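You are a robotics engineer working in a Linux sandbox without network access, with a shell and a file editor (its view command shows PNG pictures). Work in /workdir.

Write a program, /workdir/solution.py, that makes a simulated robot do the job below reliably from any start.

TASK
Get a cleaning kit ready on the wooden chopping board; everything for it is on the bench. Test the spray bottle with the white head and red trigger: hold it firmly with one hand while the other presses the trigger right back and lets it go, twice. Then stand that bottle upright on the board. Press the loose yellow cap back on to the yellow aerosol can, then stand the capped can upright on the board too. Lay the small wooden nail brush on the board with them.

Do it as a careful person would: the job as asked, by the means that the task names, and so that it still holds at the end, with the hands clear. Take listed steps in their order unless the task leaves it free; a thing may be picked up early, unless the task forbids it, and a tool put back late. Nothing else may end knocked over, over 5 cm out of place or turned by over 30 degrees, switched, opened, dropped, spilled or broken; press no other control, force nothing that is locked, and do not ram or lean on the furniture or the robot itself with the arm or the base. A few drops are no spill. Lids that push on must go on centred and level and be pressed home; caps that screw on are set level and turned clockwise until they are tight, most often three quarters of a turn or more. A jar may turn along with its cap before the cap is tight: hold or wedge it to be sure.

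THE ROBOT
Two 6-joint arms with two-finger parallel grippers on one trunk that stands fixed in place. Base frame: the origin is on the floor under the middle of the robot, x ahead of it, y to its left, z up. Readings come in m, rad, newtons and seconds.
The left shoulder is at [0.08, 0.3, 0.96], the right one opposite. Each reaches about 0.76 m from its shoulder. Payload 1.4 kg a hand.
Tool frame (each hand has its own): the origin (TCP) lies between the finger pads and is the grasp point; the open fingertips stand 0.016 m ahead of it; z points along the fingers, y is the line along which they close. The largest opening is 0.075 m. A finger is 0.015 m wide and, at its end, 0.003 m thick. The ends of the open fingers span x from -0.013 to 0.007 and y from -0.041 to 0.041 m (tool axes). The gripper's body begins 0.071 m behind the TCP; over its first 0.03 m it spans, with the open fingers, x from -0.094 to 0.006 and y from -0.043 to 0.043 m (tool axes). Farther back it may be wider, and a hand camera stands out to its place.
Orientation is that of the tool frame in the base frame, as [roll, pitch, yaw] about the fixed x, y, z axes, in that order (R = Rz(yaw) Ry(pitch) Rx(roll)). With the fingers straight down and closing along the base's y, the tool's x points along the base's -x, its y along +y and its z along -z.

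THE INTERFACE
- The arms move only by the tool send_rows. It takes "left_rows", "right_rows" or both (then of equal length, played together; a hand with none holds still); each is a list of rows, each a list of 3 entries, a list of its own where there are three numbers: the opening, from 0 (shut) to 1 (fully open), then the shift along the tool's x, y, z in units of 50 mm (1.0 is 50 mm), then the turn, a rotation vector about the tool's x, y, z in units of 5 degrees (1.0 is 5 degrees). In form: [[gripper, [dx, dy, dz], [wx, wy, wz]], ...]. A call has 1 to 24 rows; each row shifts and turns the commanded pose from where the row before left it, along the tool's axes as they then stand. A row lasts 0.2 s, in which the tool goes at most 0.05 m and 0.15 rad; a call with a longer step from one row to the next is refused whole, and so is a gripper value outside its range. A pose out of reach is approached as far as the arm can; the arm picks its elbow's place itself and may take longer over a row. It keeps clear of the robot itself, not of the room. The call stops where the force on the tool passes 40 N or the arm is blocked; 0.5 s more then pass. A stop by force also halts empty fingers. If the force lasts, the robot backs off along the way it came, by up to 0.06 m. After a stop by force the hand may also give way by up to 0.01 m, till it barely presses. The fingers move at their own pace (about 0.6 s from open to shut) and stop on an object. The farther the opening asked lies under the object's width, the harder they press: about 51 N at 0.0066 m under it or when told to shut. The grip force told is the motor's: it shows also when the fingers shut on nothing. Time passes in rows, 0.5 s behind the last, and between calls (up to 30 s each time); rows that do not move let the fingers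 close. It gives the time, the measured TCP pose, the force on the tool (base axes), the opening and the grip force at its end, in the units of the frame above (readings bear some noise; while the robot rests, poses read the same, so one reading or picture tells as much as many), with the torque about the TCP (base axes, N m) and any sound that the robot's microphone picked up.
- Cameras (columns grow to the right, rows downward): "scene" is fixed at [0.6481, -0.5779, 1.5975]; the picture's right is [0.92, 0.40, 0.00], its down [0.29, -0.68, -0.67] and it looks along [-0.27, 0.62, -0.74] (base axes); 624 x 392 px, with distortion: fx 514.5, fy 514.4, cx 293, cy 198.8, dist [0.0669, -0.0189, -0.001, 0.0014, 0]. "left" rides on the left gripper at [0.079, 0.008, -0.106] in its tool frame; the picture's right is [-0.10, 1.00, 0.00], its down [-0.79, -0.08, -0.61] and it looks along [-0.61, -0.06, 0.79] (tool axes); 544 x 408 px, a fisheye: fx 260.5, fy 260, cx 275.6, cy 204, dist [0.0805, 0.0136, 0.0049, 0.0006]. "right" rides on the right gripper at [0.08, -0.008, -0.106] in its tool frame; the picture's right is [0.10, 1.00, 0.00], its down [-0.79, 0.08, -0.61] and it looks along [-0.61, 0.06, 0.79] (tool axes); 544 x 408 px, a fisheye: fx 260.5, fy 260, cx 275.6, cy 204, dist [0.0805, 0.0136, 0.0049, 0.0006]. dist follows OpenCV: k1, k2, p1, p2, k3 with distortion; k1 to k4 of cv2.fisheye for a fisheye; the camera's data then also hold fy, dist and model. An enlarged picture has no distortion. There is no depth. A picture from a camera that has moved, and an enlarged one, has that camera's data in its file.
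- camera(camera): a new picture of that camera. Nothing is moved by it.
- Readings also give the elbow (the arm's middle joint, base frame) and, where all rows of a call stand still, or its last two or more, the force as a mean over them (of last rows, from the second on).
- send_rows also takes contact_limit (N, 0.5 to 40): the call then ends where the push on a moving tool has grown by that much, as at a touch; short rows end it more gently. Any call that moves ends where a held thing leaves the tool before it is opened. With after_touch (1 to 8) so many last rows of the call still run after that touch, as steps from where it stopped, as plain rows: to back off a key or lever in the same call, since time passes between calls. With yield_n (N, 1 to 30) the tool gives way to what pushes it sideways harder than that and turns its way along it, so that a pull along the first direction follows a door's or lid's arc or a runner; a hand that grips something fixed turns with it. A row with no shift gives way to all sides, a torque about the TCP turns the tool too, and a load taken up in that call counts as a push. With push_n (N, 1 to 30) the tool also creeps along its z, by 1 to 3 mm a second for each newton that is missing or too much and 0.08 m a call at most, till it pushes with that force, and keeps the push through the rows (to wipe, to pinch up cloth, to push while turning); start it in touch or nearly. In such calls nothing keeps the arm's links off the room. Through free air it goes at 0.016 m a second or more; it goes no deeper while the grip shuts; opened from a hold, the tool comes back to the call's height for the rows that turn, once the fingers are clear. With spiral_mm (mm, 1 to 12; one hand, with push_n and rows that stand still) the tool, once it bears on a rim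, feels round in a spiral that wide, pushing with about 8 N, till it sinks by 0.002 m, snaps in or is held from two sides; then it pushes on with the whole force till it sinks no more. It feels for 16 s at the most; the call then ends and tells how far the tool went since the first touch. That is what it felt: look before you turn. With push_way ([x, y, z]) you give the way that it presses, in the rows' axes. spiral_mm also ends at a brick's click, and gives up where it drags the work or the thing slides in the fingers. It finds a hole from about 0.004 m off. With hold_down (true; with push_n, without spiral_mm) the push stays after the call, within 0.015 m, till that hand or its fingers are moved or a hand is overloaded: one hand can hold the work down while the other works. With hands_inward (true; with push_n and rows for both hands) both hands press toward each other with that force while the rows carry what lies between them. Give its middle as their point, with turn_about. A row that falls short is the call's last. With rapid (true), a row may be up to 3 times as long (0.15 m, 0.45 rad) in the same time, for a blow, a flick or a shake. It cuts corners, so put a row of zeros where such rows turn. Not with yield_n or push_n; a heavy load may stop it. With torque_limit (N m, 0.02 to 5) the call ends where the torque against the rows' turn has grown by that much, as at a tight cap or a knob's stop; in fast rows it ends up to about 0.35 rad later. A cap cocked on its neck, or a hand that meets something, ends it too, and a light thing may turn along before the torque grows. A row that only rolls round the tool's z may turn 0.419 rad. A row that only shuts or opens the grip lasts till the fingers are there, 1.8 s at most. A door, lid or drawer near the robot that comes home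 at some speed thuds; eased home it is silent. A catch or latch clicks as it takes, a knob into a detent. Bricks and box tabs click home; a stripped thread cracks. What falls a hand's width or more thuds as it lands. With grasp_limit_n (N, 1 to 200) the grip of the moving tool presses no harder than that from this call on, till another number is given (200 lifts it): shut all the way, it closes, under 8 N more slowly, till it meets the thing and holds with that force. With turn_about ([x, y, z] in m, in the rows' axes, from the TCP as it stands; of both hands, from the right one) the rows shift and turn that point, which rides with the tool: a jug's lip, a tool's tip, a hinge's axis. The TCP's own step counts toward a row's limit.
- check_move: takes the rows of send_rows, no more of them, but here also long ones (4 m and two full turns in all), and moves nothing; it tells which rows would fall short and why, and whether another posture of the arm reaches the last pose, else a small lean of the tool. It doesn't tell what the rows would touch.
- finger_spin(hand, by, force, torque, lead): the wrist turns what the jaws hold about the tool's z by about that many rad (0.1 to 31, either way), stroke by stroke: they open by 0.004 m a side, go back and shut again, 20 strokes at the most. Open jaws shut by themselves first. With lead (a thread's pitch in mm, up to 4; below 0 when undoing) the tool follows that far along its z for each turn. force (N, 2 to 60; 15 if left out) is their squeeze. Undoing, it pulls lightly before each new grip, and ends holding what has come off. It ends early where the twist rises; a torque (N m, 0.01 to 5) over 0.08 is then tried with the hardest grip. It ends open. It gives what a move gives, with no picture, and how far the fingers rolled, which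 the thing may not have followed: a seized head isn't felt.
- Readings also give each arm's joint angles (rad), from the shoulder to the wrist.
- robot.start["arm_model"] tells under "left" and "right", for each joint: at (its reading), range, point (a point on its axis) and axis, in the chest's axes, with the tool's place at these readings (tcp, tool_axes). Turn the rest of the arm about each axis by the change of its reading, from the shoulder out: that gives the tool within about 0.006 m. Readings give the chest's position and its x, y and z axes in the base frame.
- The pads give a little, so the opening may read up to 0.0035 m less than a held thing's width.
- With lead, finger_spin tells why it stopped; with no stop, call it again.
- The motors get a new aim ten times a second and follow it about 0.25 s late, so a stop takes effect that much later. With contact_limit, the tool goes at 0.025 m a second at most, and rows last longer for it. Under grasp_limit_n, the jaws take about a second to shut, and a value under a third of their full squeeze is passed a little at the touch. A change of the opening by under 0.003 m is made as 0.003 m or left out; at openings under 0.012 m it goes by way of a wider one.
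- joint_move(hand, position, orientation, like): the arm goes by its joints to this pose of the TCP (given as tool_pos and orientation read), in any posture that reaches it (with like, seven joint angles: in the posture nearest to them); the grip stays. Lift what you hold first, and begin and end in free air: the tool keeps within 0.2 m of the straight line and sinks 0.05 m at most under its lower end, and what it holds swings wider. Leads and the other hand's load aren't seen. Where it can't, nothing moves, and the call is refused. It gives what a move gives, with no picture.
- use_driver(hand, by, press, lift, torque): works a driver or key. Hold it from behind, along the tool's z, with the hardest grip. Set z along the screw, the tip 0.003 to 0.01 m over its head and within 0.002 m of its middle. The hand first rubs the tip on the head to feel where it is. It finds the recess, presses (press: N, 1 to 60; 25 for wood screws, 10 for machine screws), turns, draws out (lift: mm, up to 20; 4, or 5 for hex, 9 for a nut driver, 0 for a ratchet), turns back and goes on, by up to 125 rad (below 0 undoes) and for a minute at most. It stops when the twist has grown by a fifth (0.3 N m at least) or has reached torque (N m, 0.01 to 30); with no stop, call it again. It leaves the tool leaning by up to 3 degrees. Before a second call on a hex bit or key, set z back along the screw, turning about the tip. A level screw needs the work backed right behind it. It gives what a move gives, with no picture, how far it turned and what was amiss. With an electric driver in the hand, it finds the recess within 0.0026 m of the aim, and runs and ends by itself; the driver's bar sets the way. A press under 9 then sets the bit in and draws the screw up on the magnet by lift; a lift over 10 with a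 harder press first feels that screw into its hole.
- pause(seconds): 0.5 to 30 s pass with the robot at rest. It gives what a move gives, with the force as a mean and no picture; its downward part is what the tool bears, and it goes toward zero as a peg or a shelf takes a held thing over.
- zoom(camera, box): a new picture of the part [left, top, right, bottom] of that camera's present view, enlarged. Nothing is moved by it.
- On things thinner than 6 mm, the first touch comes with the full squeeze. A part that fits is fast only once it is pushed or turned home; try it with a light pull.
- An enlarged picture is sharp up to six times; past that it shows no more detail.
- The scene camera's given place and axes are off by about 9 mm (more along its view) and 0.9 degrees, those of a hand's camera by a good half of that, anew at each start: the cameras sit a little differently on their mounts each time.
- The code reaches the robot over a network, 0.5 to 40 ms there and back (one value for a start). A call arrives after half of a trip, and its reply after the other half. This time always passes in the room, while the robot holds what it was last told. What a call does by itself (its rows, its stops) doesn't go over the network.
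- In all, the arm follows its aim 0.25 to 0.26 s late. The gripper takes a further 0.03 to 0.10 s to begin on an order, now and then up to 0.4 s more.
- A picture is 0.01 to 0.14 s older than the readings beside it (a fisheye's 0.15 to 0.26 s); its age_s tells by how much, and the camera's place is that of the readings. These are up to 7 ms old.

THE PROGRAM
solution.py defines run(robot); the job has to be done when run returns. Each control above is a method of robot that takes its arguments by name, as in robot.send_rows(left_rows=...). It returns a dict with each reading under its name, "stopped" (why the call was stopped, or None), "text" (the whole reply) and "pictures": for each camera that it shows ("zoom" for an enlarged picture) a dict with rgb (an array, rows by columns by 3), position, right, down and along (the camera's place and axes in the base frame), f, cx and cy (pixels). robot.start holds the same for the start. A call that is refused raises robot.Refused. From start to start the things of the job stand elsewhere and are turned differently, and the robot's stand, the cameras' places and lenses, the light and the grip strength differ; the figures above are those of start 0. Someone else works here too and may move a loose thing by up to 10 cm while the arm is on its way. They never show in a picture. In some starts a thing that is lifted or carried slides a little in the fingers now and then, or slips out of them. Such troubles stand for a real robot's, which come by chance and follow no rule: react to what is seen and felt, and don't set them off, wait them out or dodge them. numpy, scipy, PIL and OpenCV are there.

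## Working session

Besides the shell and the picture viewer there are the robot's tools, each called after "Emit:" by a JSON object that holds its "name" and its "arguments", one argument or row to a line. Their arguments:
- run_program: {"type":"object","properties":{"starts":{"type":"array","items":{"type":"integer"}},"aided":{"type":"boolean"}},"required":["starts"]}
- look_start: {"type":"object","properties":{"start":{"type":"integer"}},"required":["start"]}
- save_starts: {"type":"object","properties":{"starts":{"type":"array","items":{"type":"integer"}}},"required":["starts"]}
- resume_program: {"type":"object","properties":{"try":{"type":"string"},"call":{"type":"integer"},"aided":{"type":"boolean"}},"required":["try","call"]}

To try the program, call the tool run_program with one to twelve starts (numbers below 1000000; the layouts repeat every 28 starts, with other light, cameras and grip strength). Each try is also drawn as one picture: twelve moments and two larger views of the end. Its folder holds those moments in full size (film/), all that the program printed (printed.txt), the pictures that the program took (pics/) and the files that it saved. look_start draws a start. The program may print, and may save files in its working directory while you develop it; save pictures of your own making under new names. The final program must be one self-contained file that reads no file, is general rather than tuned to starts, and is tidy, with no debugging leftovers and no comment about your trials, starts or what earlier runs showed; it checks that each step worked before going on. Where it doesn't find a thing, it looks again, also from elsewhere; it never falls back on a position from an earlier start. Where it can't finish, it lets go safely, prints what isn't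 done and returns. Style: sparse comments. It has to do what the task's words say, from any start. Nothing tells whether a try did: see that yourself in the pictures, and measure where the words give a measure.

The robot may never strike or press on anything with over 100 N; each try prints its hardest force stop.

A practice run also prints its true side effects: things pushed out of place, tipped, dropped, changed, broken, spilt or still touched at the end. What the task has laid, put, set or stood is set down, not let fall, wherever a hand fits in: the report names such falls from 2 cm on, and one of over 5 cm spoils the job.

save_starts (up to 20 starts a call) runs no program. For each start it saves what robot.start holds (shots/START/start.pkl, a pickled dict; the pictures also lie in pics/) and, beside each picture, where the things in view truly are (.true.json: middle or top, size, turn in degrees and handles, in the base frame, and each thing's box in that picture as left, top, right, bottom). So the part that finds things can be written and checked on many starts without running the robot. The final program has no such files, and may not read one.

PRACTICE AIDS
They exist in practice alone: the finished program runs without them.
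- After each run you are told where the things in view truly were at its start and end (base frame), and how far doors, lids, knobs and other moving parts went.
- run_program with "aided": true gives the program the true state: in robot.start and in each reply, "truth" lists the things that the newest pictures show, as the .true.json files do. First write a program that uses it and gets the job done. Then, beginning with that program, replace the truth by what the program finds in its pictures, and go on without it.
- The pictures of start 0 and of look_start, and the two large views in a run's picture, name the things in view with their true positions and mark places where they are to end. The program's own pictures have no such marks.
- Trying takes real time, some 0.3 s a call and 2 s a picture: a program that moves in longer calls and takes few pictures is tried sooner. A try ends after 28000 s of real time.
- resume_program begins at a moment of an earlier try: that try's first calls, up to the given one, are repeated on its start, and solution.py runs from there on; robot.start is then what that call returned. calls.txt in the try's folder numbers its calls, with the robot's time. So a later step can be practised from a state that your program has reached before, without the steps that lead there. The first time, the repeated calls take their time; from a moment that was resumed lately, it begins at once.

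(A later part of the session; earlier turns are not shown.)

```bash
cd /workdir && cat src/c_motion.py src/d_room.py
```

```text
# ---------------------------------------------------------------- moving

SURVEY = [(.30, .30, .98, 0, 78, 0), (.30, .44, 1.03, 40, 45, 0), (.34, .50, 1.10, 10, 15, 0),
          (.36, .42, 1.17, 20, 42, 0), (.33, .30, 1.16, 0, 54, 45), (.52, .32, 1.22, 35, 22, 0),
          (.45, .27, 1.19, 22, 45, -35), (.40, .18, 1.18, 20, 50, 0), (.36, .12, 1.19, 0, 25, 0),
          (.29, .13, 1.07, -5, 48, 0), (.29, .27, 1.13, 18, 54, 0)]


class Body:
    """Moves the arms in true coordinates and takes their pictures."""

    def __init__(self, robot):
        self.robot = robot
        self.arms = self.left, self.right = [Arm(name, robot.start) for name in ("left", "right")]
        self.landmarks = None
        self.heard = ""

    def send(self, aims, rest=0, **options):
        """Plays commanded poses, {arm: poses}; tells why it was stopped, if it was."""
        count = max(map(len, aims.values())) + rest
        aims = {arm: (poses + (poses[-1:] or [arm.command]) * count)[:count] for arm, poses in aims.items()}
        for first in range(0, count, 24):
            ways = {arm: [arm.command] + poses[first:first + 24] for arm, poses in aims.items()}
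            rows = {f"{arm.name}_rows": [[arm.opening, (a.local(b.p) / .05).tolist(),
                                          (np.degrees(turn_vector(a.R.T @ b.R)) / 5).tolist()]
                                         for a, b in zip(way, way[1:])] for arm, way in ways.items()}
            reply = self.robot.send_rows(**rows, **options)
            self.heard += reply["text"]
            for arm in self.arms:
                arm.read(reply)
            for arm, way in ways.items():
                arm.command = way[-1]
                if reply["stopped"]:
                    arm.load = max(arm.load, 0)
                if reply["stopped"] or f"{arm.name} hand out of reach" in reply["text"]:
                    arm.command = arm.aim_for(arm.q + arm.lean(arm.q))
            for arm in self.arms:
                arm.check_hold()
            if reply["stopped"]:
                return reply["stopped"]
        return None

    def line(self, arm, start, goal):
        distance, angle = start.gap(goal)
        count = int(max(distance / .01, angle / .05)) + 2
        return np.array([arm.posture(start.toward(goal, part)) for part in np.linspace(0, 1, count)])

    def aims_along(self, arm, path, speed):
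        """Commanded poses that take an arm through these postures, allowing for load and friction."""
        poses = [arm.forward(q) for q in path]
        steps = np.array([a.gap(b) for a, b in zip(poses, poses[1:])]) / [.2 * speed, min(.09, .9 * speed)]
        time = np.r_[0, np.cumsum(steps.max(axis=1) + 1e-6)]
        part = np.linspace(0, 1, int(time[-1]) + 3)
        eased = time[-1] * (part - .45 * np.sin(2 * np.pi * part) / (2 * np.pi))
        qs = np.array([np.interp(eased, time, joint) for joint in path.T]).T
        aims, lead = [], np.clip(arm.lead, -FRICTION, FRICTION)
        for before, q in zip(qs, qs[1:]):
            lead = np.clip(lead + 4 * (q - before), -FRICTION, FRICTION)
            aims += steps_to(aims[-1] if aims else arm.command, arm.aim_for(q + lead + arm.lean(q)))
        return aims

    def follow(self, paths, speed=.15, rest=0):
        stopped = self.send({arm: self.aims_along(arm, path, speed) for arm, path in paths.items()}, rest)
        if not stopped:
            for arm, path in paths.items():
                arm.reckon(path[-1])
        return stopped

    def straight(self, arm, *goals, speed=.06, rest=0):
        path = np.vstack([self.line(arm, a, b) for a, b in zip((arm.pose, *goals), goals)])
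        return self.follow({arm: path}, speed, rest)

    def settle(self, arm, goal, within, tries=3):
        wanted = arm.posture(goal)
        for _ in range(tries):
            distance, angle = arm.pose.gap(goal)
            if distance < within and angle < 10 * within:
                break
            error = wanted - arm.q
            take_up = np.sign(error) * np.maximum(.6 * FRICTION - np.sign(error) * arm.lead, 0) * (np.abs(error) > .002)
            self.send({arm: steps_to(arm.command, arm.aim_for(arm.aimed + error + take_up))})

    def bear(self, arm, load, q=None, rows=3, rest=0):
        """Changes the upward force at the tool without moving it; below zero it presses down."""
        q = arm.q if q is None else q
        start, arm.load = arm.aimed, load
        return self.send({arm: [arm.aim_for(aim) for aim in np.linspace(start, q + arm.lean(q), rows + 1)[1:]]}, rest)

    def grip(self, arm, width, force=200):
        arm.opening = float(np.clip(width / FULL_OPENING, 0, 1))
        self.send({arm: []}, rest=4, grasp_limit_n=force)

    def look(self, arm):
        view = View(self.robot.camera(camera=arm.name)["pictures"][arm.name], arm)
        if self.landmarks:
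            self.landmarks.locate(view)
            arm.play = view.play
        else:
            arm.note_mount(view.given)
        view.solids = [group for each in self.arms for group in each.solids(each.q, each.width)]
        return view

    def enlarge(self, view, points, border=12):
        pixels = view.project(points)
        low, high = np.clip([pixels.min(axis=0) - border, pixels.max(axis=0) + border], 0, view.size)
        if (high - low).min() < border or (high - low).max() > 250:
            return view
        reply = self.robot.zoom(camera=view.arm.name, box=[int(v) for v in (*low, *high)])
        close = View(reply["pictures"]["zoom"], view.arm)
        close.pose, close.solids = view.pose, view.solids
        return close

    def survey(self):
        views = []
        for x, y, z, inward, dip, roll in SURVEY:
            self.follow({arm: self.line(arm, arm.pose, Pose([x, arm.side * y, z],
                                                            pointing(-arm.side * inward, dip, -arm.side * roll)))
                         for arm in self.arms}, rest=1)
            views += [self.look(arm) for arm in self.arms]
        self.landmarks = Landmarks(views, self.arms)
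        return views


def steps_to(start, goal):
    distance, angle = start.gap(goal)
    count = int(max(distance / .048, angle / .145)) + 1
    return [start.toward(goal, (i + 1) / count) for i in range(count)]


# ---------------------------------------------------------------- finding ways

def between(a, b, step=.025):
    return np.linspace(a, b, int(np.abs((b - a) * [1, 1, 1, .6, .5, .3]).max() / step) + 2)


class Room:
    """What the arms have to keep clear of."""

    MARGIN = .018

    def __init__(self, arms, things):
        self.arms, self.things, self.bench = arms, things, None
        self.random = np.random.default_rng(0)

    def holder(self, thing):
        return next((arm for arm in self.arms if arm.held is thing), None)

    def resting(self, points):
        """The points of the bench or the board below these."""
        board, height = self.things[-1], np.full(points.shape[:-1], self.bench)
        if board.pose:
            x, y, _ = np.moveaxis(board.pose.local(points), -1, 0)
            height += BOARD_TOP * (board.parts[0].level_distance(x, y, 0) < 0)
        return np.concatenate([points[..., :2], height[..., None]], axis=-1)

    def clearances(self, arm, path, width=None, ignore=()):
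        """The gap to each obstacle (rows) at each posture (columns)."""
        centres, radii = arm.balls(np.atleast_2d(path), width)
        gaps = [centres[..., 2] - self.bench]
        gaps += [thing.distance(centres) for thing in self.things if thing.pose and thing not in (arm.held, *ignore)]
        for other in self.arms:
            if other not in (arm, *ignore):
                others, sizes = other.balls(other.q)
                apart = cdist(centres.reshape(-1, 3), others[sizes > 0]) - sizes[sizes > 0]
                gaps.append(apart.min(axis=1).reshape(centres.shape[:2]) - .02)
        own = np.hypot(*(centres[:, 11:, :2] - arm.base.p[:2]).T).T - radii[11:] - .08
        return np.vstack([(np.array(gaps) - radii).min(axis=2), own.min(axis=1)])

    def route(self, arm, goal, start=None, ignore=()):
        """A free way between two poses of the tool, as postures; a load is kept upright and low."""
        start = start or arm.pose
        ends = np.array([arm.posture(start), arm.posture(goal)])
        if arm.slack(ends[1]) < 0:
            return None
        at_ends = self.clearances(arm, ends, ignore=ignore)

        def free(path):
            away = cdist([start.p, goal.p], chain(arm.base, path)[0][-1])
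            wanted = np.minimum(self.MARGIN, (at_ends[:, :, None] - .002 + .15 * away).min(axis=1))
            return (self.clearances(arm, path, ignore=ignore) > wanted).all(axis=0)

        def search(nodes, stride):
            places = chain(arm.base, nodes)[0][-1]
            height = np.maximum(places[:, 2] - places[[0, -1], 2].min(), 0) * (6 if arm.held else 0)
            length = cdist(places, places) + .06 * cdist(nodes, nodes) + .005
            cost, checked = length * (1 + length / stride) * (1 + height + height[:, None]), set()
            while len(checked) < 200:
                after = dijkstra(cost, indices=len(nodes) - 1, return_predecessors=True)[1]
                if after[0] < 0:
                    break
                way = [0]
                while after[way[-1]] >= 0:
                    way.append(after[way[-1]])
                for a, b in set(zip(way, way[1:])) - checked:
                    checked.add((a, b))
                    if not free(between(nodes[a], nodes[b])).all():
                        cost[a, b] = cost[b, a] = 0
                if cost[way[:-1], way[1:]].all():
                    return nodes[way]
            return None

        for count in (0, 150, 400, 900):
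            nodes = np.array([ends[0], *(arm.posture(self.waypoint(arm, start, goal)) for _ in range(count)), ends[1]])
            usable = (arm.slack(nodes) > .02) & free(nodes)
            usable[[0, -1]] = True
            way = search(nodes[usable], .05)
            if way is not None:
                way = search(way, np.inf)
                return np.vstack([between(a, b) for a, b in zip(way, way[1:])])
        return None

    def waypoint(self, arm, start, goal):
        normal = self.random.normal
        part, height, spread = np.clip(self.random.uniform(-.15, 1.15, 3), 0, 1)
        pose = start.toward(goal, part)
        pose.p[2] = start.toward(goal, height).p[2]
        tipped = np.zeros(3) if arm.held else pose.R[:, 1] * normal(0, .3)
        return pose.moved(spread * normal([-.03, 0, .05], [.09, .07, .1]), spread * (tipped + Z * normal(0, .3)))
```

```bash
cd /workdir && cat src/e_eyes.py
```

```text
# ---------------------------------------------------------------- seeing

CELL = .005
SUPPORTED = .42
WELL_SEEN = .004

# How far a thing may lie from where it is expected: shifts in m, turns in rad.
STANDING = [.005, .005, .0015, .003, .003, .08]
GRIPPED = [.005, .005, .005, .01, .01, .03]
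SLIPPING = [.005, .005, .007, .05, .05, .06]
ROUGHLY = [.02, .02, .0005, .003, .003, .4]

# How far from an outline its edges are sought, round by round.
WIDE = (.02, .012, .008, .006)
NARROW = (.006, .006)


def level_grid(low, high, z):
    x, y = (np.arange(a, b + CELL / 2, CELL) for a, b in zip(low[:2], high[:2]))
    return np.stack(np.meshgrid(x, y, z, indexing="ij"), axis=-1)[:, :, 0]


def with_tint(colour, shades):
    weights, least, most = COLOURS[colour]
    return np.concatenate([shades, np.clip(shades @ np.float32(weights), least, most)[..., None]], axis=-1)


class Sight:
    """A view as it shows one thing: whatever else may stand before that thing is blanked out."""

    def __init__(self, view, things=(), thing=None, within=np.inf):
        self.view = view
        self.shades = np.log(cv2.GaussianBlur(np.float32(view.rgb), (0, 0), .8) + 40) - view.arm.cast
        mask = np.zeros(view.rgb.shape[:2], np.uint8)
        if thing and thing.parts[-1].colour in ("wood", "brown"):
            mask = cv2.erode(np.uint8(self.shades[..., 0] - self.shades[..., 2] < .1), np.ones((3, 3)))
        others = [(other.pose(other.shell), np.zeros(1)) for other in things
                  if other is not thing and other.pose and not other.flat]
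        around = unit(np.array(list(product((-1, 0, 1), repeat=3))))
        for centres, radii in view.solids + others:
            points = (centres[:, None] + radii[:, None, None] * around).reshape(-1, 3)
            points = points[view.pose.local(points)[:, 2] > .025]
            if len(points) and np.linalg.norm(points - view.pose.p, axis=1).min() < within:
                cv2.fillConvexPoly(mask, cv2.convexHull(np.int32(view.project(points))), 1)
        self.shades[cv2.dilate(mask, np.ones((5, 5))) > 0] = np.nan

    def sample(self, pixels):
        if not pixels.size:
            return np.zeros((*pixels.shape[:2], 3))
        return cv2.remap(self.shades, np.float32(pixels), None, cv2.INTER_LINEAR, borderValue=[np.nan] * 3)

    def layer(self, grid, colour="any"):
        return with_tint(colour, self.sample(self.view.project(grid)))

    def crossings(self, thing, pose, offsets):
        """Lines across a thing's outline: their middles and directions, and the evidence for an edge along them."""
        points, normals, colours = thing.outline(pose, self.view.pose.p)
        pixels = self.view.project(points[:, None] + offsets[:, None] * normals[:, None])
        step = np.gradient(pixels, axis=1)
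        inner, outer = (self.sample(pixels + side * (.7 * step + unit(step))) for side in (-1, 1))
        evidence = np.zeros(pixels.shape[:2])
        for colour in set(colours):
            change = with_tint(colour, inner[colours == colour]) - with_tint(colour, outer[colours == colour])
            contrast = np.linalg.norm(change[..., :3] @ (np.eye(3) - .2), axis=-1)
            evidence[colours == colour] = np.log1p(contrast / .025) + np.arcsinh(change[..., 3] / .15)
        seen = np.isfinite(evidence[:, len(offsets) // 2]) & (np.isfinite(evidence).mean(axis=1) > .6)
        evidence = evidence[seen]
        return points[seen], normals[seen], np.nan_to_num(evidence - np.nanmean(evidence, axis=1, keepdims=True))


class Fit:
    """A thing's outline drawn on to the edges in pictures, each of which may be a little shifted or blurred."""

    def __init__(self, thing, expected, sights, spread, pivot=None, reaches=WIDE):
        self.pose, moved = expected, np.zeros(6)
        pivot = expected(thing.middle) if pivot is None else pivot
        for reach in reaches:
            offsets = np.linspace(-reach, reach, 41)
            by_pose, by_sight, spreads, evidence = [], [], [spread], []
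            for sight in sights:
                points, normals, along = sight.crossings(thing, self.pose, offsets)
                by_pose.append(np.c_[normals, np.cross(points - pivot, normals)])
                by_sight.append(np.c_[normals, np.ones(len(points))])
                spreads.append(.0003 + np.linalg.norm(pivot - sight.view.pose.p) * np.r_[[sight.view.doubt] * 3, .001])
                evidence.append(along)
            J, evidence = np.c_[np.vstack(by_pose), block_diag(*by_sight)], np.vstack(evidence)
            prior, odds, change = np.concatenate(spreads) ** -2., np.exp(1.5 * evidence), np.zeros(J.shape[1])
            for blur in np.geomspace(.3, .12, 8) * reach:
                apart = offsets - (J @ change)[:, None]
                pull = odds * np.exp(-.5 * (apart / blur) ** 2) * reach / blur / 50
                weight = .15 / blur ** 2 * J.T / (pull.sum(axis=1) + 1 + .3 * odds.mean(axis=1))
                covariance = np.linalg.inv(.7 * weight * pull.sum(axis=1) @ J + np.diag(prior))
                change += covariance @ (weight @ (pull * apart).sum(axis=1)
                                        - prior * (change + np.pad(moved, (0, len(change) - 6))))
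            moved += change[:6]
            self.pose = Pose(pivot + moved[:3], turn(moved[3:])) @ Pose(-pivot) @ expected
        self.lines, self.shifts = len(evidence), change[6:].reshape(-1, 4)[:, :3]
        found = np.tanh((evidence * (np.abs(apart) < .0012)).sum(axis=1) / 3)
        overall, normals = found.sum() / (self.lines + 15), J[:, :3]
        weakest = eigvalsh(normals.T * found @ normals + 5 * overall * np.eye(3), normals.T @ normals + 5 * np.eye(3))[0]
        self.support = (overall + weakest) / 2
        self.doubt = np.sqrt(eigvalsh(covariance[:3, :3])[-1])


def slopes(sights, grid, colour="any"):
    """How shades and tint change along a level grid's two axes, as far as the pictures agree on it."""
    layers = np.stack(np.gradient([sight.layer(grid, colour) for sight in sights], .5, axis=(1, 2)), axis=-1)
    return np.nansum(np.clip(layers, -.3, .3), axis=0) / (np.isfinite(layers).sum(axis=0) + .3)


def colour_scores(thing, sights, ground, yaws):
    """High where all pictures show a thing's colours inside its level sections, but not around them."""
    window = level_grid([-.085] * 2, [.085] * 2, 0)
    scores = np.zeros((len(yaws), *ground.shape[:2]))
    levels = [(part, z) for part in thing.parts if part.colour in TELLING
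              for z in np.arange(part.z[0] + .006, part.z[-1], .03)]
    for part, z in levels:
        layers = np.ma.masked_invalid([sight.layer(ground + z * Z, part.colour)[..., 3] for sight in sights])
        layers -= np.ma.median(layers, axis=(1, 2), keepdims=True)
        layer = np.clip(layers.mean(axis=0) - layers.std(axis=0), 0, .4).filled(0)
        for score, yaw in zip(scores, yaws):
            x, y, _ = np.moveaxis(upright([0, 0, 0], yaw).local(window), -1, 0)
            gap = part.level_distance(x, y, z)
            inner, outer = gap < 0, np.abs(gap - .02) < .015
            score += cv2.filter2D(layer, -1, inner / inner.sum() - 1.3 * outer / outer.sum())
    return scores


def rim_scores(thing, sights, ground, yaws):
    """High where edges run all round the top of a flat thing."""
    window = level_grid([-.165] * 2, [.165] * 2, 0)
    scores = np.zeros((len(yaws), *ground.shape[:2]))
    size = thing.shell.max(axis=0)
    slope = slopes(sights, ground + size * Z, thing.parts[0].top)[..., 3, :]
    for (score, yaw), axis, side in product(zip(scores, yaws), (0, 1), (1, -1)):
        pose = upright([0, 0, 0], yaw)
        local = side * pose.local(window)
        beside = np.abs(local[..., 1 - axis]) < size[1 - axis]
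        narrow, broad = (beside * np.exp(-((local - size)[..., axis] / width) ** 2) for width in (.005, .02))
        votes = np.tanh(-side * slope @ pose.R[:2, axis] / .12)
        score += np.tanh(cv2.filter2D(votes, -1, narrow / narrow.sum() - broad / broad.sum()) / .25)
    return scores


def front_edge(ground, slope):
    """The line beyond which the bench's lit top begins, as a pose with its x pointing on to it."""
    votes, choices = np.tanh(slope[..., 1, 0] / .2).ravel(), []
    for yaw in np.arange(-19, 19, .5):
        profile = np.bincount(np.int32(upright([0, 0, 0], yaw).local(ground)[..., 0].ravel() / CELL), votes)
        profile = gaussian_filter(profile, .8) - np.roll(gaussian_filter(profile, 2), -4)
        choices.append((profile.max(), yaw, (profile.argmax() + .5) * CELL))
    _, yaw, depth = max(choices)
    return upright([0, 0, 0], yaw) @ Pose(depth * X)


class Eyes:
    """Keeps the room's things where the hands' cameras show them."""

    def __init__(self, body, room):
        self.body, self.room = body, room
        self.ground = self.edge = self.clutter = None

    def survey(self):
        room, views = self.room, self.body.survey()
        x, _, z = self.body.landmarks.cloud.T
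        room.bench = z[(np.exp(-((z[:, None] - z) / .004) ** 2) @ (x < 1.1)).argmax()] + .0015
        self.ground = level_grid([.25, -.7], [.95, .7], room.bench)
        for arm in self.body.arms:
            shades = np.array([Sight(view).layer(self.ground[40:100]) for view in views if view.arm is arm])
            arm.cast += np.nanmedian(shades[..., :3] - shades[..., 1:2], axis=(0, 1, 2)) - BENCH_HUE
        self.edge = front_edge(self.ground, slopes([Sight(view) for view in views], self.ground))
        for thing in room.things:
            self.search(thing, views)
        slope = slopes([Sight(view, room.things) for view in views], self.ground)
        self.clutter = gaussian_filter(np.clip(np.abs(slope).max(axis=(2, 3)) / .04 - 1, 0, 1), 5)

    def bare_spots(self):
        """Places well within the bench's edge, and how much shows around each besides bare wood."""
        depth = self.edge.local(self.ground[::2, ::2])[..., 0]
        within = (depth > .05) & (depth < .25)
        return self.room.resting(self.ground[::2, ::2][within]), self.clutter[::2, ::2][within]

    def sights(self, thing, views):
        if not thing.pose:
            return [Sight(view, self.room.things, thing) for view in views]
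        higher = [other for other in self.room.things
                  if other.pose and other.pose(other.shell)[:, 2].max() > thing.pose.p[2] + .036]
        return [Sight(view, higher, thing, np.linalg.norm(thing.pose(thing.middle) - view.pose.p)) for view in views]

    def accept(self, thing, fit):
        arm = self.room.holder(thing)
        thing.pose, thing.doubt = fit.pose, fit.doubt
        if arm:
            arm.grasp = arm.pose.inverse() @ thing.pose
        else:
            thing.pose = upright(fit.pose(thing.middle) - thing.middle, fit.pose.yaw)

    def search(self, thing, views, radius=np.inf):
        """Looks for a thing on the bench and the board, all over or round its last place."""
        ground = self.ground if thing.flat else self.room.resting(self.ground)
        reach = np.min([np.linalg.norm(ground - arm.base.p, axis=-1) for arm in self.body.arms], axis=0)
        allowed = (self.edge.local(ground)[..., 0] > 0) & (reach < .75)
        if thing.pose:
            allowed &= np.linalg.norm((ground - thing.pose.p)[..., :2], axis=-1) < radius
        sights, yaws = self.sights(thing, views), np.arange(0, thing.period or 1, 4 if thing.flat else 15)
        scores = (rim_scores if thing.flat else colour_scores)(thing, sights[-16:], ground, yaws) * allowed
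        peaks = np.argwhere((scores == maximum_filter(scores, 7, mode="wrap")) & (scores > max(.6 * scores.max(), .1)))
        choices = []
        for i, j, k in peaks[np.argsort(-scores[tuple(peaks.T)])[:5]]:
            fit = Fit(thing, upright(ground[j, k], yaws[i]), sights, ROUGHLY)
            if fit.support > SUPPORTED and fit.lines > 50:
                choices.append((scores[i, j, k] * fit.support ** 2, fit))
        if choices:
            self.accept(thing, max(choices, key=lambda choice: choice[0])[1])
        return bool(choices)

    def track(self, thing, views):
        arm, sights = self.room.holder(thing), self.sights(thing, views)
        still, moved, pivot = (GRIPPED, SLIPPING, arm.pose.p) if arm else (STANDING, STANDING, None)
        fits = [Fit(thing, thing.pose, sights, still, pivot, NARROW)]
        fits += [Fit(thing, thing.pose @ Pose(-slide * Z), sights, moved, pivot)
                 for slide in (np.arange(0, .6 * thing.middle[2], .018) if arm else [0])]
        return max(fits, key=lambda fit: fit.support + .03 * (fit is fits[0]))

    def measure(self, things, views):
        """Where there are two things, the second is measured against the part of the first that is next to it."""
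        points = np.vstack([thing.pose(thing.shell) for thing in things])
        close = [self.body.enlarge(view, points[things[-1].distance(points) < .08]) for view in views]
        for thing in things:
            fit, thing.doubt = self.track(thing, close), np.inf
            if fit.support > SUPPORTED:
                self.accept(thing, fit)
                close = [view.pinned(shift) for view, shift in zip(close, fit.shifts)]
            elif not self.room.holder(thing) and self.search(thing, views, .14):
                thing.doubt += WELL_SEEN

    def observe(self, *things, arms=None):
        """Measures these things closely, and any other that seems to have left its place."""
        views = [self.body.look(arm) for arm in arms or self.body.arms]
        if things:
            self.measure(things, views)
        for thing in self.room.things:
            if thing.pose and thing not in things and not self.room.holder(thing):
                fit = self.track(thing, views)
                if fit.lines > 50 and fit.support < .3:
                    self.measure([thing], views)
        return views
```

```bash
cd /workdir && cat src/f_job.py
```

```text
# ---------------------------------------------------------------- the job

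STAND_OFF = .075
HOVER = .025
BOTTLE_HOLD = Pose([-.01, 0, .102], pointing(0, 11))
PINCH = Pose([.0075, 0, .191], pointing(-104, -20)).back(.008)  # one finger before the trigger, one behind the collar
LOOKOUTS = [(.34, .23, .27), (.32, .13, .3), (.39, .36, .27), (.3, .3, .18)]


def facing(arm, hold, spot, skew=0.0):
    """The upright pose on a spot at which a hand with this hold points away from its shoulder."""
    return upright(spot, bearing(spot - arm.base.p) + skew + 90 - bearing(hold.R[:, 1]))


def risk(gap):
    return np.exp(-np.asarray(gap) / .01)


class Job:
    """Each step starts from the room as it is, so it can be taken up again after a setback."""

    def __init__(self, robot):
        self.body = Body(robot)
        self.left, self.right = self.body.arms
        self.can, self.bottle, self.cap, self.brush, self.board = things = make_things()
        self.room = Room(self.body.arms, list(things))
        self.eyes = Eyes(self.body, self.room)
        self.sprays = self.setbacks = 0

    def steps(self):
        return [("find the things", self.find_things),
                ("test the spray bottle", self.test_bottle),
                ("stand the bottle on the board", lambda: self.put_on_board(self.bottle, self.can, self.brush)),
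                ("press the cap on to the can", self.cap_can),
                ("stand the can on the board", lambda: self.put_on_board(self.can, self.brush)),
                ("lay the nail brush on the board", lambda: self.put_on_board(self.brush)),
                ("check the kit with the hands clear", self.check_kit)]

    def persist(self, step, tries=8):
        for self.setbacks in range(tries):
            try:
                if self.setbacks:
                    self.recover()
                return step()
            except Unfinished as setback:
                if self.setbacks == tries - 1:
                    raise
                print(f"Trying again: {setback}.")

    def recover(self):
        for arm in self.body.arms:
            if arm.near and not arm.held:
                self.let_go(arm)
        self.look_for_missing()

    def give_up(self):
        for arm in self.body.arms:
            with suppress(Unfinished):
                if arm.held:
                    self.put_back(arm)
                elif arm.near:
                    self.let_go(arm)

    # ------------------------------------------------------------ looking

    def find_things(self):
        if not self.body.landmarks:
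            self.eyes.survey()
        self.look_for_missing()

    def watch(self, arm, thing, lookout=0):
        """Draws an idle hand back to where its camera sees a thing below the fingers."""
        point = thing.pose(thing.middle) if thing.pose else np.array([.55, 0, self.room.bench])
        for lower in np.arange(0, .13, .02):
            place = LOOKOUTS[lookout] * np.array([1, arm.side, 1]) + (self.room.bench - lower) * Z
            down = np.degrees(np.arctan2((place - point)[2], np.hypot(*(place - point)[:2]) + .13))
            tool = Pose(place, pointing(np.clip(bearing(point - place), -65, 65), down + 16))
            if arm.slack(arm.posture(tool)) > .08:
                break
        self.go(arm, tool, watchful=False)

    def look_for_missing(self):
        for thing in self.room.things:
            views, idle = [], [arm for arm in self.body.arms if not arm.held]
            for lookout in range(len(LOOKOUTS)):
                if thing.doubt < WELL_SEEN:
                    break
                for arm in idle:
                    with suppress(Unfinished):
                        self.watch(arm, thing, lookout)
                views += self.eyes.observe(thing) if thing.pose else self.eyes.observe()
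                if thing.doubt > WELL_SEEN and not self.room.holder(thing):
                    self.eyes.search(thing, views, np.inf if lookout > 1 else .14)
            if thing.doubt == np.inf:
                raise Unfinished(f"the {thing.name} can't be found")

    def confirm(self, *things, within=.012, needed=True, arms=None):
        """Looks, and breaks the step off if one of these isn't seen or if anything has moved."""
        before = [(thing, thing.pose) for thing in self.room.things]
        self.eyes.observe(*things, arms=arms)
        for thing, pose in before:
            distance, angle = (pose @ Pose(thing.middle)).gap(thing.pose @ Pose(thing.middle))
            if distance > within or angle > (.2 if thing.period else np.inf):
                raise Unfinished(f"the {thing.name} has moved")
            if needed and thing in things and thing.doubt > WELL_SEEN:
                raise Unfinished(f"the {thing.name} isn't seen well")

    # ------------------------------------------------------------ moving about

    def go(self, arm, goal, watchful=True):
        path = self.room.route(arm, goal)
        if path is None:
            raise Unfinished(f"the {arm.name} arm finds no free way")
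        gone = np.cumsum(np.linalg.norm(np.diff(chain(arm.base, path)[0][-1], axis=0), axis=1))
        legs = int(gone[-1] / .16 * watchful) + 1
        stops = [0, *np.searchsorted(gone, gone[-1] * np.arange(1, legs) / legs) + 1, len(path)]
        for first, last in zip(stops, stops[1:]):
            if first:
                self.confirm(*filter(None, [arm.held]), needed=False)
            stopped = self.body.follow({arm: path[first:last + 1]}, .1 if arm.held else .16, rest=1)
            if stopped or arm.pose.gap(arm.forward(path[:last + 1][-1]))[0] > .03:
                raise Unfinished(f"the {arm.name} arm didn't get where it was sent")

    def other(self, arm):
        return self.left if arm is self.right else self.right

    # ------------------------------------------------------------ taking and putting

    def holds(self, thing, arm):
        """Poses of the tool on a thing, each with a penalty."""
        place, outward = thing.pose.p, bearing(thing.pose.p - arm.base.p)
        if thing is self.bottle:
            return [(thing.pose @ upright([0, 0, 0], skew) @ BOTTLE_HOLD, abs(skew) / 50) for skew in range(-24, 25, 8)]
        if thing is self.brush:
            return [(thing.pose @ Pose(.027 * Z, turn(X * np.radians(lean)) @ pointing(end + skew, dip)),
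                     abs(skew) / 60 + abs(lean) / 40 + abs(dip - 62) / 200) for end, skew, lean, dip in
                    product((0, 180), range(-30, 31, 10), range(-20, 21, 10), (85, 72, 62, 54, 47))]
        height, dips = (.027, (56, 50, 64, 45, 41)) if thing is self.cap else (.135, (22, 32, 12))
        return [(Pose(place + height * Z, pointing(outward + skew, dip)).back(-.003), abs(skew) / 300 + rank / 20)
                for skew in range(-60, 61, 15) for rank, dip in enumerate(dips)]

    def best_hold(self, thing):
        """A hold that is free to come at, and with which the thing can be brought where it goes."""
        destination = self.can.pose.p + .26 * Z if thing is self.cap else self.board.pose.p + .05 * Z
        choices = []
        for arm in self.body.arms if thing in (self.can, self.brush) else [self.right]:
            for tool, penalty in self.holds(thing, arm):
                path = np.array([arm.posture(tool.back(d)) for d in np.linspace(0, STAND_OFF, 5)])
                slack = min(arm.slack(path).min(), arm.slack(arm.posture(tool.moved(.05 * Z))))
                if slack < .03:
                    continue
                gap = self.room.clearances(arm, path, FULL_OPENING, (thing, self.other(arm)))[1:].min()
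                if gap > .002:
                    hold = thing.pose.inverse() @ tool
                    penalty += min(risk(arm.slack(arm.posture(facing(arm, hold, destination) @ hold)) / 10), 2)
                    penalty += ((arm is self.left) != (thing is self.brush)) + risk(gap) + risk(slack / 10)
                    choices.append((penalty + .1 * self.setbacks * self.room.random.random(), arm, hold))
        if not choices:
            thing.doubt = np.inf
            raise Unfinished(f"no hand can get at the {thing.name}")
        return min(choices, key=lambda choice: choice[0])[1:]

    def take(self, thing):
        body, arm = self.body, self.room.holder(thing)
        if arm and np.linalg.norm(arm.grasp.inverse().p - arm.gripped_at) > thing.leeway:
            self.put_back(arm)
        if self.room.holder(thing):
            return arm
        arm, hold = self.best_hold(thing)
        self.watch(self.other(arm), thing)
        self.go(arm, (thing.pose @ hold).back(STAND_OFF))
        self.confirm(thing)
        arm.near, tool = thing, thing.pose @ hold
        body.straight(arm, tool.back(.045), tool)
        body.settle(arm, tool, .003)
        self.confirm(thing, within=.007, arms=[arm])
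        body.grip(arm, 0, thing.squeeze)
        if abs(arm.width - thing.width) > .007:
            raise Unfinished(f"the fingers missed the {thing.name}")
        arm.hold(thing)
        body.bear(arm, thing.weight)
        body.straight(arm, tool.moved(HOVER * Z), rest=1)
        self.confirm(thing, within=.007)
        return arm

    def set_down(self, arm, place):
        thing = arm.held
        self.go(arm, arm.bringing(place.moved(HOVER * Z)))
        self.confirm(thing, within=.02, needed=False)
        self.lower(arm, place)
        self.confirm(thing, within=.02)

    def put_back(self, arm):
        pose = arm.held.pose
        self.lower(arm, upright(self.room.resting(pose(arm.held.middle)), pose.yaw))

    def lower(self, arm, place):
        height = np.clip((arm.held.pose.p - place.p)[2], 0, .012)
        self.body.straight(arm, arm.bringing(place.moved(height * Z)), arm.bringing(place), speed=.03)
        self.body.bear(arm, -1.5)
        self.let_go(arm)

    def let_go(self, arm):
        """Takes the strain off, opens, and draws the fingers away from the thing they are at."""
        thing, arm.held = arm.near, None
        self.body.bear(arm, 0)
        self.body.grip(arm, thing.opening)
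        self.body.straight(arm, arm.pose.back(STAND_OFF).moved(.005 * Z))
        if arm.opening < 1:
            self.body.grip(arm, FULL_OPENING)
        arm.near = None
        if not self.room.holder(thing):
            foot = self.can.pose(CAP_SEAT * Z) if thing is self.cap and self.cap_offset() < .02 else None
            thing.pose = upright(self.room.resting(thing.pose(thing.middle)) if foot is None else foot, thing.pose.yaw)
            thing.doubt = np.inf

    def placing_costs(self, thing, arm, hold, options, ignore):
        """For places on the board (x, y and the hand's skew): the thing's poses, their costs, and the room taken."""
        poses = [facing(arm, hold, self.room.resting(self.board.pose([x, y, 0])), skew) for x, y, skew in options]
        postures = np.array([[arm.posture(step) for step in (tool, tool.back(STAND_OFF), tool.moved(HOVER * Z))]
                             for pose in poses for tool in [pose @ hold]])
        cost = risk(np.maximum(arm.slack(postures).min(axis=1) - .05, -.1) / 4)
        cost += risk([2 * self.rim_gap(thing, pose) - .016 for pose in poses])
        centres, radii = arm.balls(postures, thing.opening, loaded=False)
        centres = np.concatenate([centres.reshape(len(poses), -1, 3), [pose(thing.shell) for pose in poses]], axis=1)
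        radii = np.pad(np.tile(radii, 3), (0, len(thing.shell)))
        for standing in self.room.things:
            if standing not in (*ignore, self.board):
                cost += risk((standing.distance(centres) - radii).min(axis=1))
        cost += [4 * pose.gap(thing.pose)[0] ** 2 for pose in poses] + (options[:, 2] / 200) ** 2
        return poses, cost, centres, radii

    def board_place(self, arm, later):
        """A place for the held thing that leaves room for later ones and the hands that bring them."""
        jobs = [(arm.held, arm, arm.grasp.inverse())]
        for thing in later:
            with suppress(Unfinished):
                jobs.append((thing, *self.best_hold(thing)))
        best = np.zeros((len(jobs), 3))
        for spread, count in ((1, 100), (.4, 50), (.15, 40)):
            options = best[:, None] + spread * self.room.random.uniform(-1, 1, (len(jobs), count, 3)) * [.095, .055, 45]
            options[:, 0] = best
            total, laid = 0, []
            for axis, (thing, hand, hold) in enumerate(jobs):
                poses, cost, centres, radii = self.placing_costs(thing, hand, hold, options[axis], [arm.held, *later])
                total = np.expand_dims(total, axis) + cost
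                for earlier_axis, (earlier, places) in enumerate(laid):
                    gaps = [(earlier.distance(centres, place) - radii).min(axis=1) for place in places]
                    total = total + np.expand_dims(risk(gaps), [i for i in range(axis) if i != earlier_axis])
                laid.append((thing, poses))
            choice = np.unravel_index(total.argmin(), total.shape)
            best = options[range(len(jobs)), choice]
        return laid[0][1][choice[0]]

    def rim_gap(self, thing, pose):
        """How far inside the board's edge the foot of a thing stays."""
        foot = self.board.pose.local(pose(thing.parts[0].rings[0]))
        return (self.board.shell.max(axis=0) - np.abs(foot))[:, :2].min()

    def on_board(self, thing):
        return not self.room.holder(thing) and self.rim_gap(thing, thing.pose) > .005

    def put_on_board(self, thing, *later):
        if not self.on_board(thing):
            arm = self.take(thing)
            self.watch(self.other(arm), self.board)
            self.confirm(self.board)
            self.set_down(arm, self.board_place(arm, later))
        if not self.on_board(thing):
            raise Unfinished(f"the {thing.name} stands too near the board's edge")

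    # ------------------------------------------------------------ the spray bottle

    def testing_place(self):
        """Where both hands reach the bottle with ease, close above the board."""
        tools = [(self.right, BOTTLE_HOLD), (self.left, PINCH), (self.left, PINCH.back(STAND_OFF))]

        def merit(place):
            slack = min(arm.slack(arm.posture(place @ tool)) for arm, tool in tools)
            return min(slack, .25) + min(self.rim_gap(self.bottle, place), .03)

        return max((upright([x, y, self.room.bench + BOARD_TOP + HOVER], yaw) for x, y, yaw in
                    product(np.arange(.44, .66, .03), np.arange(-.1, .2, .03), range(30, 81, 10))), key=merit)

    def make_way(self):
        """Stands the can aside, out of the bottle's way and where it can be capped."""
        arm, can = self.right, self.can
        tools = [place @ BOTTLE_HOLD for place in
                 (self.bottle.pose, self.testing_place(), facing(arm, BOTTLE_HOLD, self.board.pose.p))]
        stops = [arm.posture(tool) for tool in (tools[0].back(.1), *tools)]
        swept = np.vstack([between(a, b, .1) for a, b in zip(stops, stops[1:])]
                          + [arm.posture(min(self.holds(self.cap, arm), key=lambda hold: hold[1])[0])])
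        centres, radii = arm.balls(swept, FULL_OPENING, loaded=False)

        def cost(spot):
            place, reach = upright(spot), np.hypot(*(spot - arm.base.p)[:2])
            gaps = [(can.distance(centres, place) - radii).min(), .49 - reach, reach - .33]
            gaps += [thing.distance(place(can.shell)).min() - .01 for thing in self.room.things if thing is not can]
            return risk(gaps).sum() + np.linalg.norm(spot - can.pose.p)

        if self.room.holder(can) or cost(can.pose.p) > .3:
            spots, clutter = self.eyes.bare_spots()
            spot = spots[np.argmin([cost(spot) for spot in spots] + clutter)]
            arm = self.take(can)
            self.set_down(arm, facing(arm, arm.grasp.inverse(), spot))

    def test_bottle(self):
        body, bottle, presser = self.body, self.bottle, self.left
        if not self.room.holder(bottle):
            self.make_way()
        holder, place = self.take(bottle), self.testing_place()
        if bottle.pose.gap(place)[0] > .015:
            self.go(holder, holder.bringing(place))
            self.confirm(bottle)
        self.go(presser, (bottle.pose @ PINCH).back(STAND_OFF))
        self.confirm(bottle, arms=[presser])
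        presser.near, tool = bottle, bottle.pose @ PINCH
        body.straight(presser, tool.back(.03))
        body.settle(presser, tool.back(.03), .002)
        body.straight(presser, tool, speed=.03)
        body.settle(presser, tool, .003)
        while self.sprays < 2:
            body.heard = ""
            body.grip(presser, 0)
            if not (.045 < presser.width < .059 and "click" in body.heard):
                raise Unfinished("the trigger didn't go right back")
            body.grip(presser, FULL_OPENING)
            self.sprays += 1
        self.let_go(presser)

    # ------------------------------------------------------------ the cap

    def cap_offset(self):
        return np.linalg.norm(self.cap.pose.p - self.can.pose(CAP_SEAT * Z))

    def cap_can(self):
        self.body.heard = ""
        if self.room.holder(self.cap) or self.cap_offset() > .008:
            self.seat_cap()
        if "snap" not in self.body.heard:
            self.press_home(self.right)
        if "snap" not in self.body.heard:
            raise Unfinished("the cap didn't snap on")
        self.room.things.remove(self.cap)
        self.can.build(CAPPED_CAN)

    def seat_cap(self):
        body, can, cap = self.body, self.can, self.cap
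        arm = self.take(cap)

        def over_can(height):
            return arm.bringing(facing(arm, arm.grasp.inverse(), can.pose(height * Z)))

        def centred(tolerance):
            return np.hypot(*can.pose.local(cap.pose.p)[:2]) < tolerance and self.cap_offset() < .005

        self.watch(self.other(arm), can)
        self.go(arm, over_can(.252))
        self.confirm(can, cap, within=.008)
        body.straight(arm, over_can(.236), speed=.02)
        body.straight(arm, over_can(.22), speed=.02)
        self.confirm(can, cap, within=.008)
        for tolerance in np.linspace(.001, .002, 6):
            body.straight(arm, over_can(.22), over_can(CAP_SEAT + .001), speed=.02)
            if centred(tolerance):
                self.confirm(can, cap, within=.008)
                if centred(tolerance + .0007):
                    self.let_go(arm)
                    self.eyes.observe(can, cap)
                    return
        body.straight(arm, over_can(.252), speed=.03)
        raise Unfinished("the cap won't centre on the can")

    def press_home(self, arm):
        if self.cap.doubt > WELL_SEEN or self.cap_offset() > .008:
            raise Unfinished("the cap doesn't sit on the can")
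        body, top = self.body, self.cap.pose(.04 * Z)
        for dip in range(70, 20, -3):
            tool = Pose(top, pointing(bearing(top - arm.base.p), dip)) @ Pose(-FINGERTIP)
            if arm.slack(arm.posture(tool.moved(.02 * Z))) > .15:
                break
        body.grip(arm, 0)
        self.go(arm, tool.moved(.02 * Z))
        body.straight(arm, tool.moved(.006 * Z), speed=.03)
        body.settle(arm, tool.moved(.006 * Z), .003)
        body.straight(arm, tool.moved(-.004 * Z), speed=.02)
        body.bear(arm, -2)
        touch, q = arm.pose.p, arm.q
        for force in range(5, 39, 3):
            stopped = body.bear(arm, -force, q, rows=2)
            if stopped or "snap" in body.heard or np.hypot(*(arm.pose.p - touch)[:2]) > .008:
                break
        body.bear(arm, 0, q, rows=6)
        body.straight(arm, tool.moved(.02 * Z))
        body.grip(arm, FULL_OPENING)

    def check_kit(self):
        kit = self.bottle, self.can, self.brush
        for thing in kit:
            self.put_on_board(thing)
        for arm in self.body.arms:
            self.watch(arm, self.board)
        self.confirm(self.board)


def run(robot):
    job = Job(robot)
    steps = job.steps()
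    for done, (_, step) in enumerate(steps):
        try:
            job.persist(step)
        except (Unfinished, robot.Refused) as reason:
            job.give_up()
            print(f"Stopped because {reason}. Not done: {'; '.join(name for name, _ in steps[done:])}.")
            return
    print("The cleaning kit is ready on the board.")
```

```bash
cd /workdir && ls dev runs && cat dev/diag.py dev/sol_diag.py dev/py dev/ed.py dev/fk && cat dev/show.py dev/calls.py
```

```text
dev:
__pycache__
ba.py
build.sh
calls.py
data.py
diag.py
ed.py
evalcap.py
evalsurvey.py
evaltrack.py
evaltrack2.py
exp.py
fake.py
fk
harness.py
lib.py
lost.py
lost2.py
main.py
pd.py
py
search.py
shape.py
show.py
sim.py
sol_diag.py
sol_stub.py
stub.py
track.py
two
viz.py
zs.py

runs:
002_start1
004_start10
005_start10
006_start3
006_start4
007_start4
008_start4
009_start4
010_start4
011_start4
012_start28
012_start29
012_start30
012_start31
012_start33
012_start34
012_start35
012_start36
012_start37
012_start38
012_start40
012_start42
013_start30
014_start29
015_start35
016_start56
016_start57
017_start56
017_start57
018_start58
018_start59
018_start60
018_start61
018_start62
018_start63
018_start64
018_start65
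018_start66
018_start67
018_start68
018_start69
019_start60
020_start60
021_start70
021_start71
021_start72
021_start73
021_start74
021_start75
021_start76
021_start77
021_start78
021_start79
021_start80
021_start81
# runs the real Job, logs fits against the truth, and stores a snapshot at each look
import sys,os,pickle,time,glob; sys.path[:0]=['/workdir/dev','/workdir/tmp']
import main,harness
from main import *
NAMES={'can':'wood polish can','spray bottle':'citrus spray bottle','cap':'can cap','nail brush':'nail brush','board':'wooden board'}
LISTS=('BOTTLE','CAN','CAP','CAPPED_CAN','BRUSH','BOARD')
class P(pickle.Pickler):
    def persistent_id(s,o):
        if isinstance(o,list):
            for n in LISTS:
                if o is getattr(main,n): return ('parts',n)
        if isinstance(o,Landmarks): return ('land',)
        if isinstance(o,harness.Rec): return ('robot',)
        if isinstance(o,np.ndarray):
            if o.ndim==3 and id(o) in RGB and RGB[id(o)][1]==o[::50,::50].sum(): return ('rgb',RGB[id(o)][0])
            if o.ndim==2 and o.shape[1]==128 and S['step']: return ('none',)
            if o is S['J'].eyes.ground: return ('ground',o[0,0,2])
def load(d,name,robot=None):
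    class U(pickle.Unpickler):
        def persistent_load(s,i):
            if i[0]=='parts': return getattr(main,i[1])
            if i[0]=='land':
                if d not in LAND: LAND[d]=pickle.load(open(d+'/land.pkl','rb'))
                return LAND[d]
            if i[0]=='ground': return level_grid([.25,-.7],[.95,.7],i[1])
            if i[0]=='rgb': return np.ascontiguousarray(cv2.imread(f'{d}/v{i[1]}.png')[...,::-1])
            return robot
    return U(open(f'{d}/{name}','rb')).load()
RGB={}; S={}; LAND={}
def err(t,T):
    T=T.get(NAMES[t.name])
    if not T or not t.pose: return ''
    h={'can':.1093,'spray bottle':.0995,'cap':.02,'nail brush':.017,'board':.011}[t.name]
    e=(t.pose(h*Z)-T['centre'])*1e3
    return f"e[{e[0]:.0f} {e[1]:.0f} {e[2]:.0f}]"+(f" y{wrap(t.pose.yaw-T['yaw'],t.period):.0f}" if t.period else '')+(f" tilt {t.pose.tilt:.0f}/{T.get('tilt',0)}" if t.pose.tilt>.5 or T.get('tilt') else '')
def snap(**k):
    r=S['r']; P(open(f's{r.n:04d}.pkl','wb')).dump(dict(J=S['J'],T=dict(r.truth),step=S['step'],**k))
def patch(cls,name):
    def deco(f):
        old=getattr(cls,name); setattr(cls,name,lambda *a,**k:f(old,*a,**k))
    return deco
def install():
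    def note(v,cam):
        RGB[id(v.rgb)]=(f"{S['r'].n:03d}_{cam}",v.rgb[::50,::50].sum()); S['views'].append(v); cv2.imwrite(f"v{RGB[id(v.rgb)][0]}.png",v.rgb[...,::-1]); return v
    @patch(Body,'look')
    def _(old,s,arm): return note(old(s,arm),arm.name)
    @patch(Body,'enlarge')
    def _(old,s,view,*a,**k):
        v=old(s,view,*a,**k); S['close'].append(v)
        if v is not view: note(v,'zoom'); S['views'].pop()
        return v
    @patch(Eyes,'track')
    def _(old,s,t,views):
        f=old(s,t,views); S['fits'][t.name]=f; return f
    @patch(Eyes,'search')
    def _(old,s,t,views,*a,**k):
        b=t.pose; r=old(s,t,views,*a,**k); print('      search',t.name,a,r,(t.pose.p-b.p if b else t.pose.p).round(3) if r else '',err(t,S['r'].truth)); return r
    @patch(Eyes,'survey')
    def _(old,s):
        S.update(views=[],close=[],fits={})
        try: old(s)
        finally: pickle.dump(s.body.landmarks,open('land.pkl','wb')); snap(views=S['views'],close=[],targets=[],before={})
        print('  bench',round(s.room.bench,4),'cloud',len(s.body.landmarks.cloud),'edge',s.edge.local(s.room.things[1].pose.p)[0].round(3) if s.room.things[1].pose else None)
    @patch(Eyes,'observe')
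    def _(old,s,*ts,**k):
        S.update(views=[],close=[],fits={}); before={t.name:t.pose for t in s.room.things}; r=old(s,*ts,**k); R=S['r']
        f=sys._getframe(2); where=[]
        while f and f.f_code.co_name not in('persist','<lambda>','go_on'): where.append(f.f_code.co_name); f=f.f_back
        line=f"  {R.n} {'<'.join(w for w in where if w!='confirm')}:"
        for t in s.room.things:
            F=S['fits'].get(t.name)
            if t in ts: line+=f" | {t.name.upper()}{'*' if s.room.holder(t) else ''} s{F.support:.2f} n{F.lines} d{t.doubt*1e3:.1f} m{np.linalg.norm(t.pose(t.middle)-before[t.name](t.middle))*1e3:.0f} {err(t,R.truth)}"
        line+='  ('+' '.join(f"{t.name[-3:]} {F.support:.2f}/{F.lines}" for t in s.room.things for F in [S['fits'].get(t.name)] if F and t not in ts)+')'
        print(line); snap(views=S['views'],close=S['close'],targets=[t.name for t in ts],before=before,fits=S['fits'],where=where); return r
def go_on(r,J,first=0):
    S.update(r=r,J=J); install(); steps=J.steps()
    for i,(name,step) in list(enumerate(steps))[first:]:
        print('==',name,r.n,r.t); S['step']=i
        try: J.persist(step)
        except (Unfinished,r.Refused) as e:
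            print('GAVE UP',e); J.give_up(); return
    print('DONE',r.n,r.t)
@harness.wrap
def run(r): go_on(r,Job(r))
def resume(d,n):
    @harness.wrap
    def run(r):
        r.n=n; s=load('/workdir/runs/'+d,f's{n:04d}.pkl',r); pickle.dump(s['J'].body.landmarks,open('land.pkl','wb')); go_on(r,s['J'],s['step'])
    return run
import sys; sys.path.insert(0,'/workdir/dev')
from diag import run
#!/bin/bash
cd /workdir; rm -f tmp/m0.png; cat src/*.py > dev/main.py.$$; cmp -s dev/main.py.$$ dev/main.py || mv dev/main.py.$$ dev/main.py; rm -f dev/main.py.$$; PYTHONPATH=/workdir/dev:/workdir/tmp:$PYTHONPATH exec python "$@"
def sub(f,*pairs):
    f='/workdir/'+f; s=open(f).read()
    for a,b in pairs:
        if isinstance(a,tuple):
            i=s.index(a[0]); j=s.index(a[1],i) if a[1] else len(s); s=s[:i]+b+s[j:]
        else:
            assert a in s,(f,a); s=s.replace(a,b)
    open(f,'w').write(s)
#!/bin/bash
cd /workdir; dev/py -c "import main"; export OMP_NUM_THREADS=1 OPENBLAS_NUM_THREADS=1; dev/py dev/fake.py $1 'range(14,28)' > tmp/o0 2>&1 & dev/py dev/fake.py $1 'range(14)'; wait; cat tmp/o0
# show.py thing size run:n ...   draws the fit (green) and the expectation (red) on the pictures of a look
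from diag import *
from mont import mont
from pd import draw
np.set_printoptions(precision=3,suppress=True,linewidth=200)
from sim import tpose
def get(J,name): return next(t for t in (J.can,J.bottle,J.cap,J.brush,J.board) if name in t.name)
def rundir(r): return r if '/' in r else sorted(glob.glob(f'/workdir/runs/{r}' if '_' in r else f'/workdir/runs/*_start{r}'))[-1]
def state(a):
    r,n=a.split(':'); s=load(rundir(r),f's{int(n):04d}.pkl'); J=s['J']; s['after']={t.name:t.pose for t in J.room.things}
    for t in J.room.things: t.pose=s['before'].get(t.name,t.pose)
    return s,J
if __name__=='__main__':
    ims=[];L=[]; size=int(sys.argv[2])
    for a in sys.argv[3:]:
        s,J=state(a); t=get(J,sys.argv[1]); vs=s['close'] if t.name in s['targets'] else s['views']
        f=J.eyes.track(t,vs)
        for g in J.eyes.sights(t,vs): ims.append(draw(g,t,f.pose,size,border=40,more=[t.pose])); L.append(f'{a} {f.support:.2f}')
    mont(ims,min(len(ims),1700//size),'tmp/m0.png',L)
import sys,pickle,numpy as np
log=pickle.load(open(sys.argv[1]+'/log.pkl','rb')); a,b=int(sys.argv[2]),int(sys.argv[3]); h=sys.argv[4]; name=sys.argv[5:]; last={}
for n,k,args,r in log:
    if a<=n<=b:
        if k=='send_rows' and h+'_rows' in args: print(n,r['t'],len(args[h+'_rows']),np.round(r[h+'_tool_pos'],4).tolist(),'w',r[h+'_gripper_width'],r[h+'_grip_force'],np.round(r[h+'_contact_force'],1).tolist(),(r['stopped'] or '')[:30],*[l for l in r['text'].split('\n') if 'heard' in l])
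        for t in r.get('truth',[]):
            if any(t['name'].endswith(x) for x in name) and last.get(t['name'])!=t['centre']: last[t['name']]=t['centre']; print('   ',n,t['name'][-6:],t['centre'],t.get('yaw'),t.get('tilt'),t.get('foot_top_z'))
```

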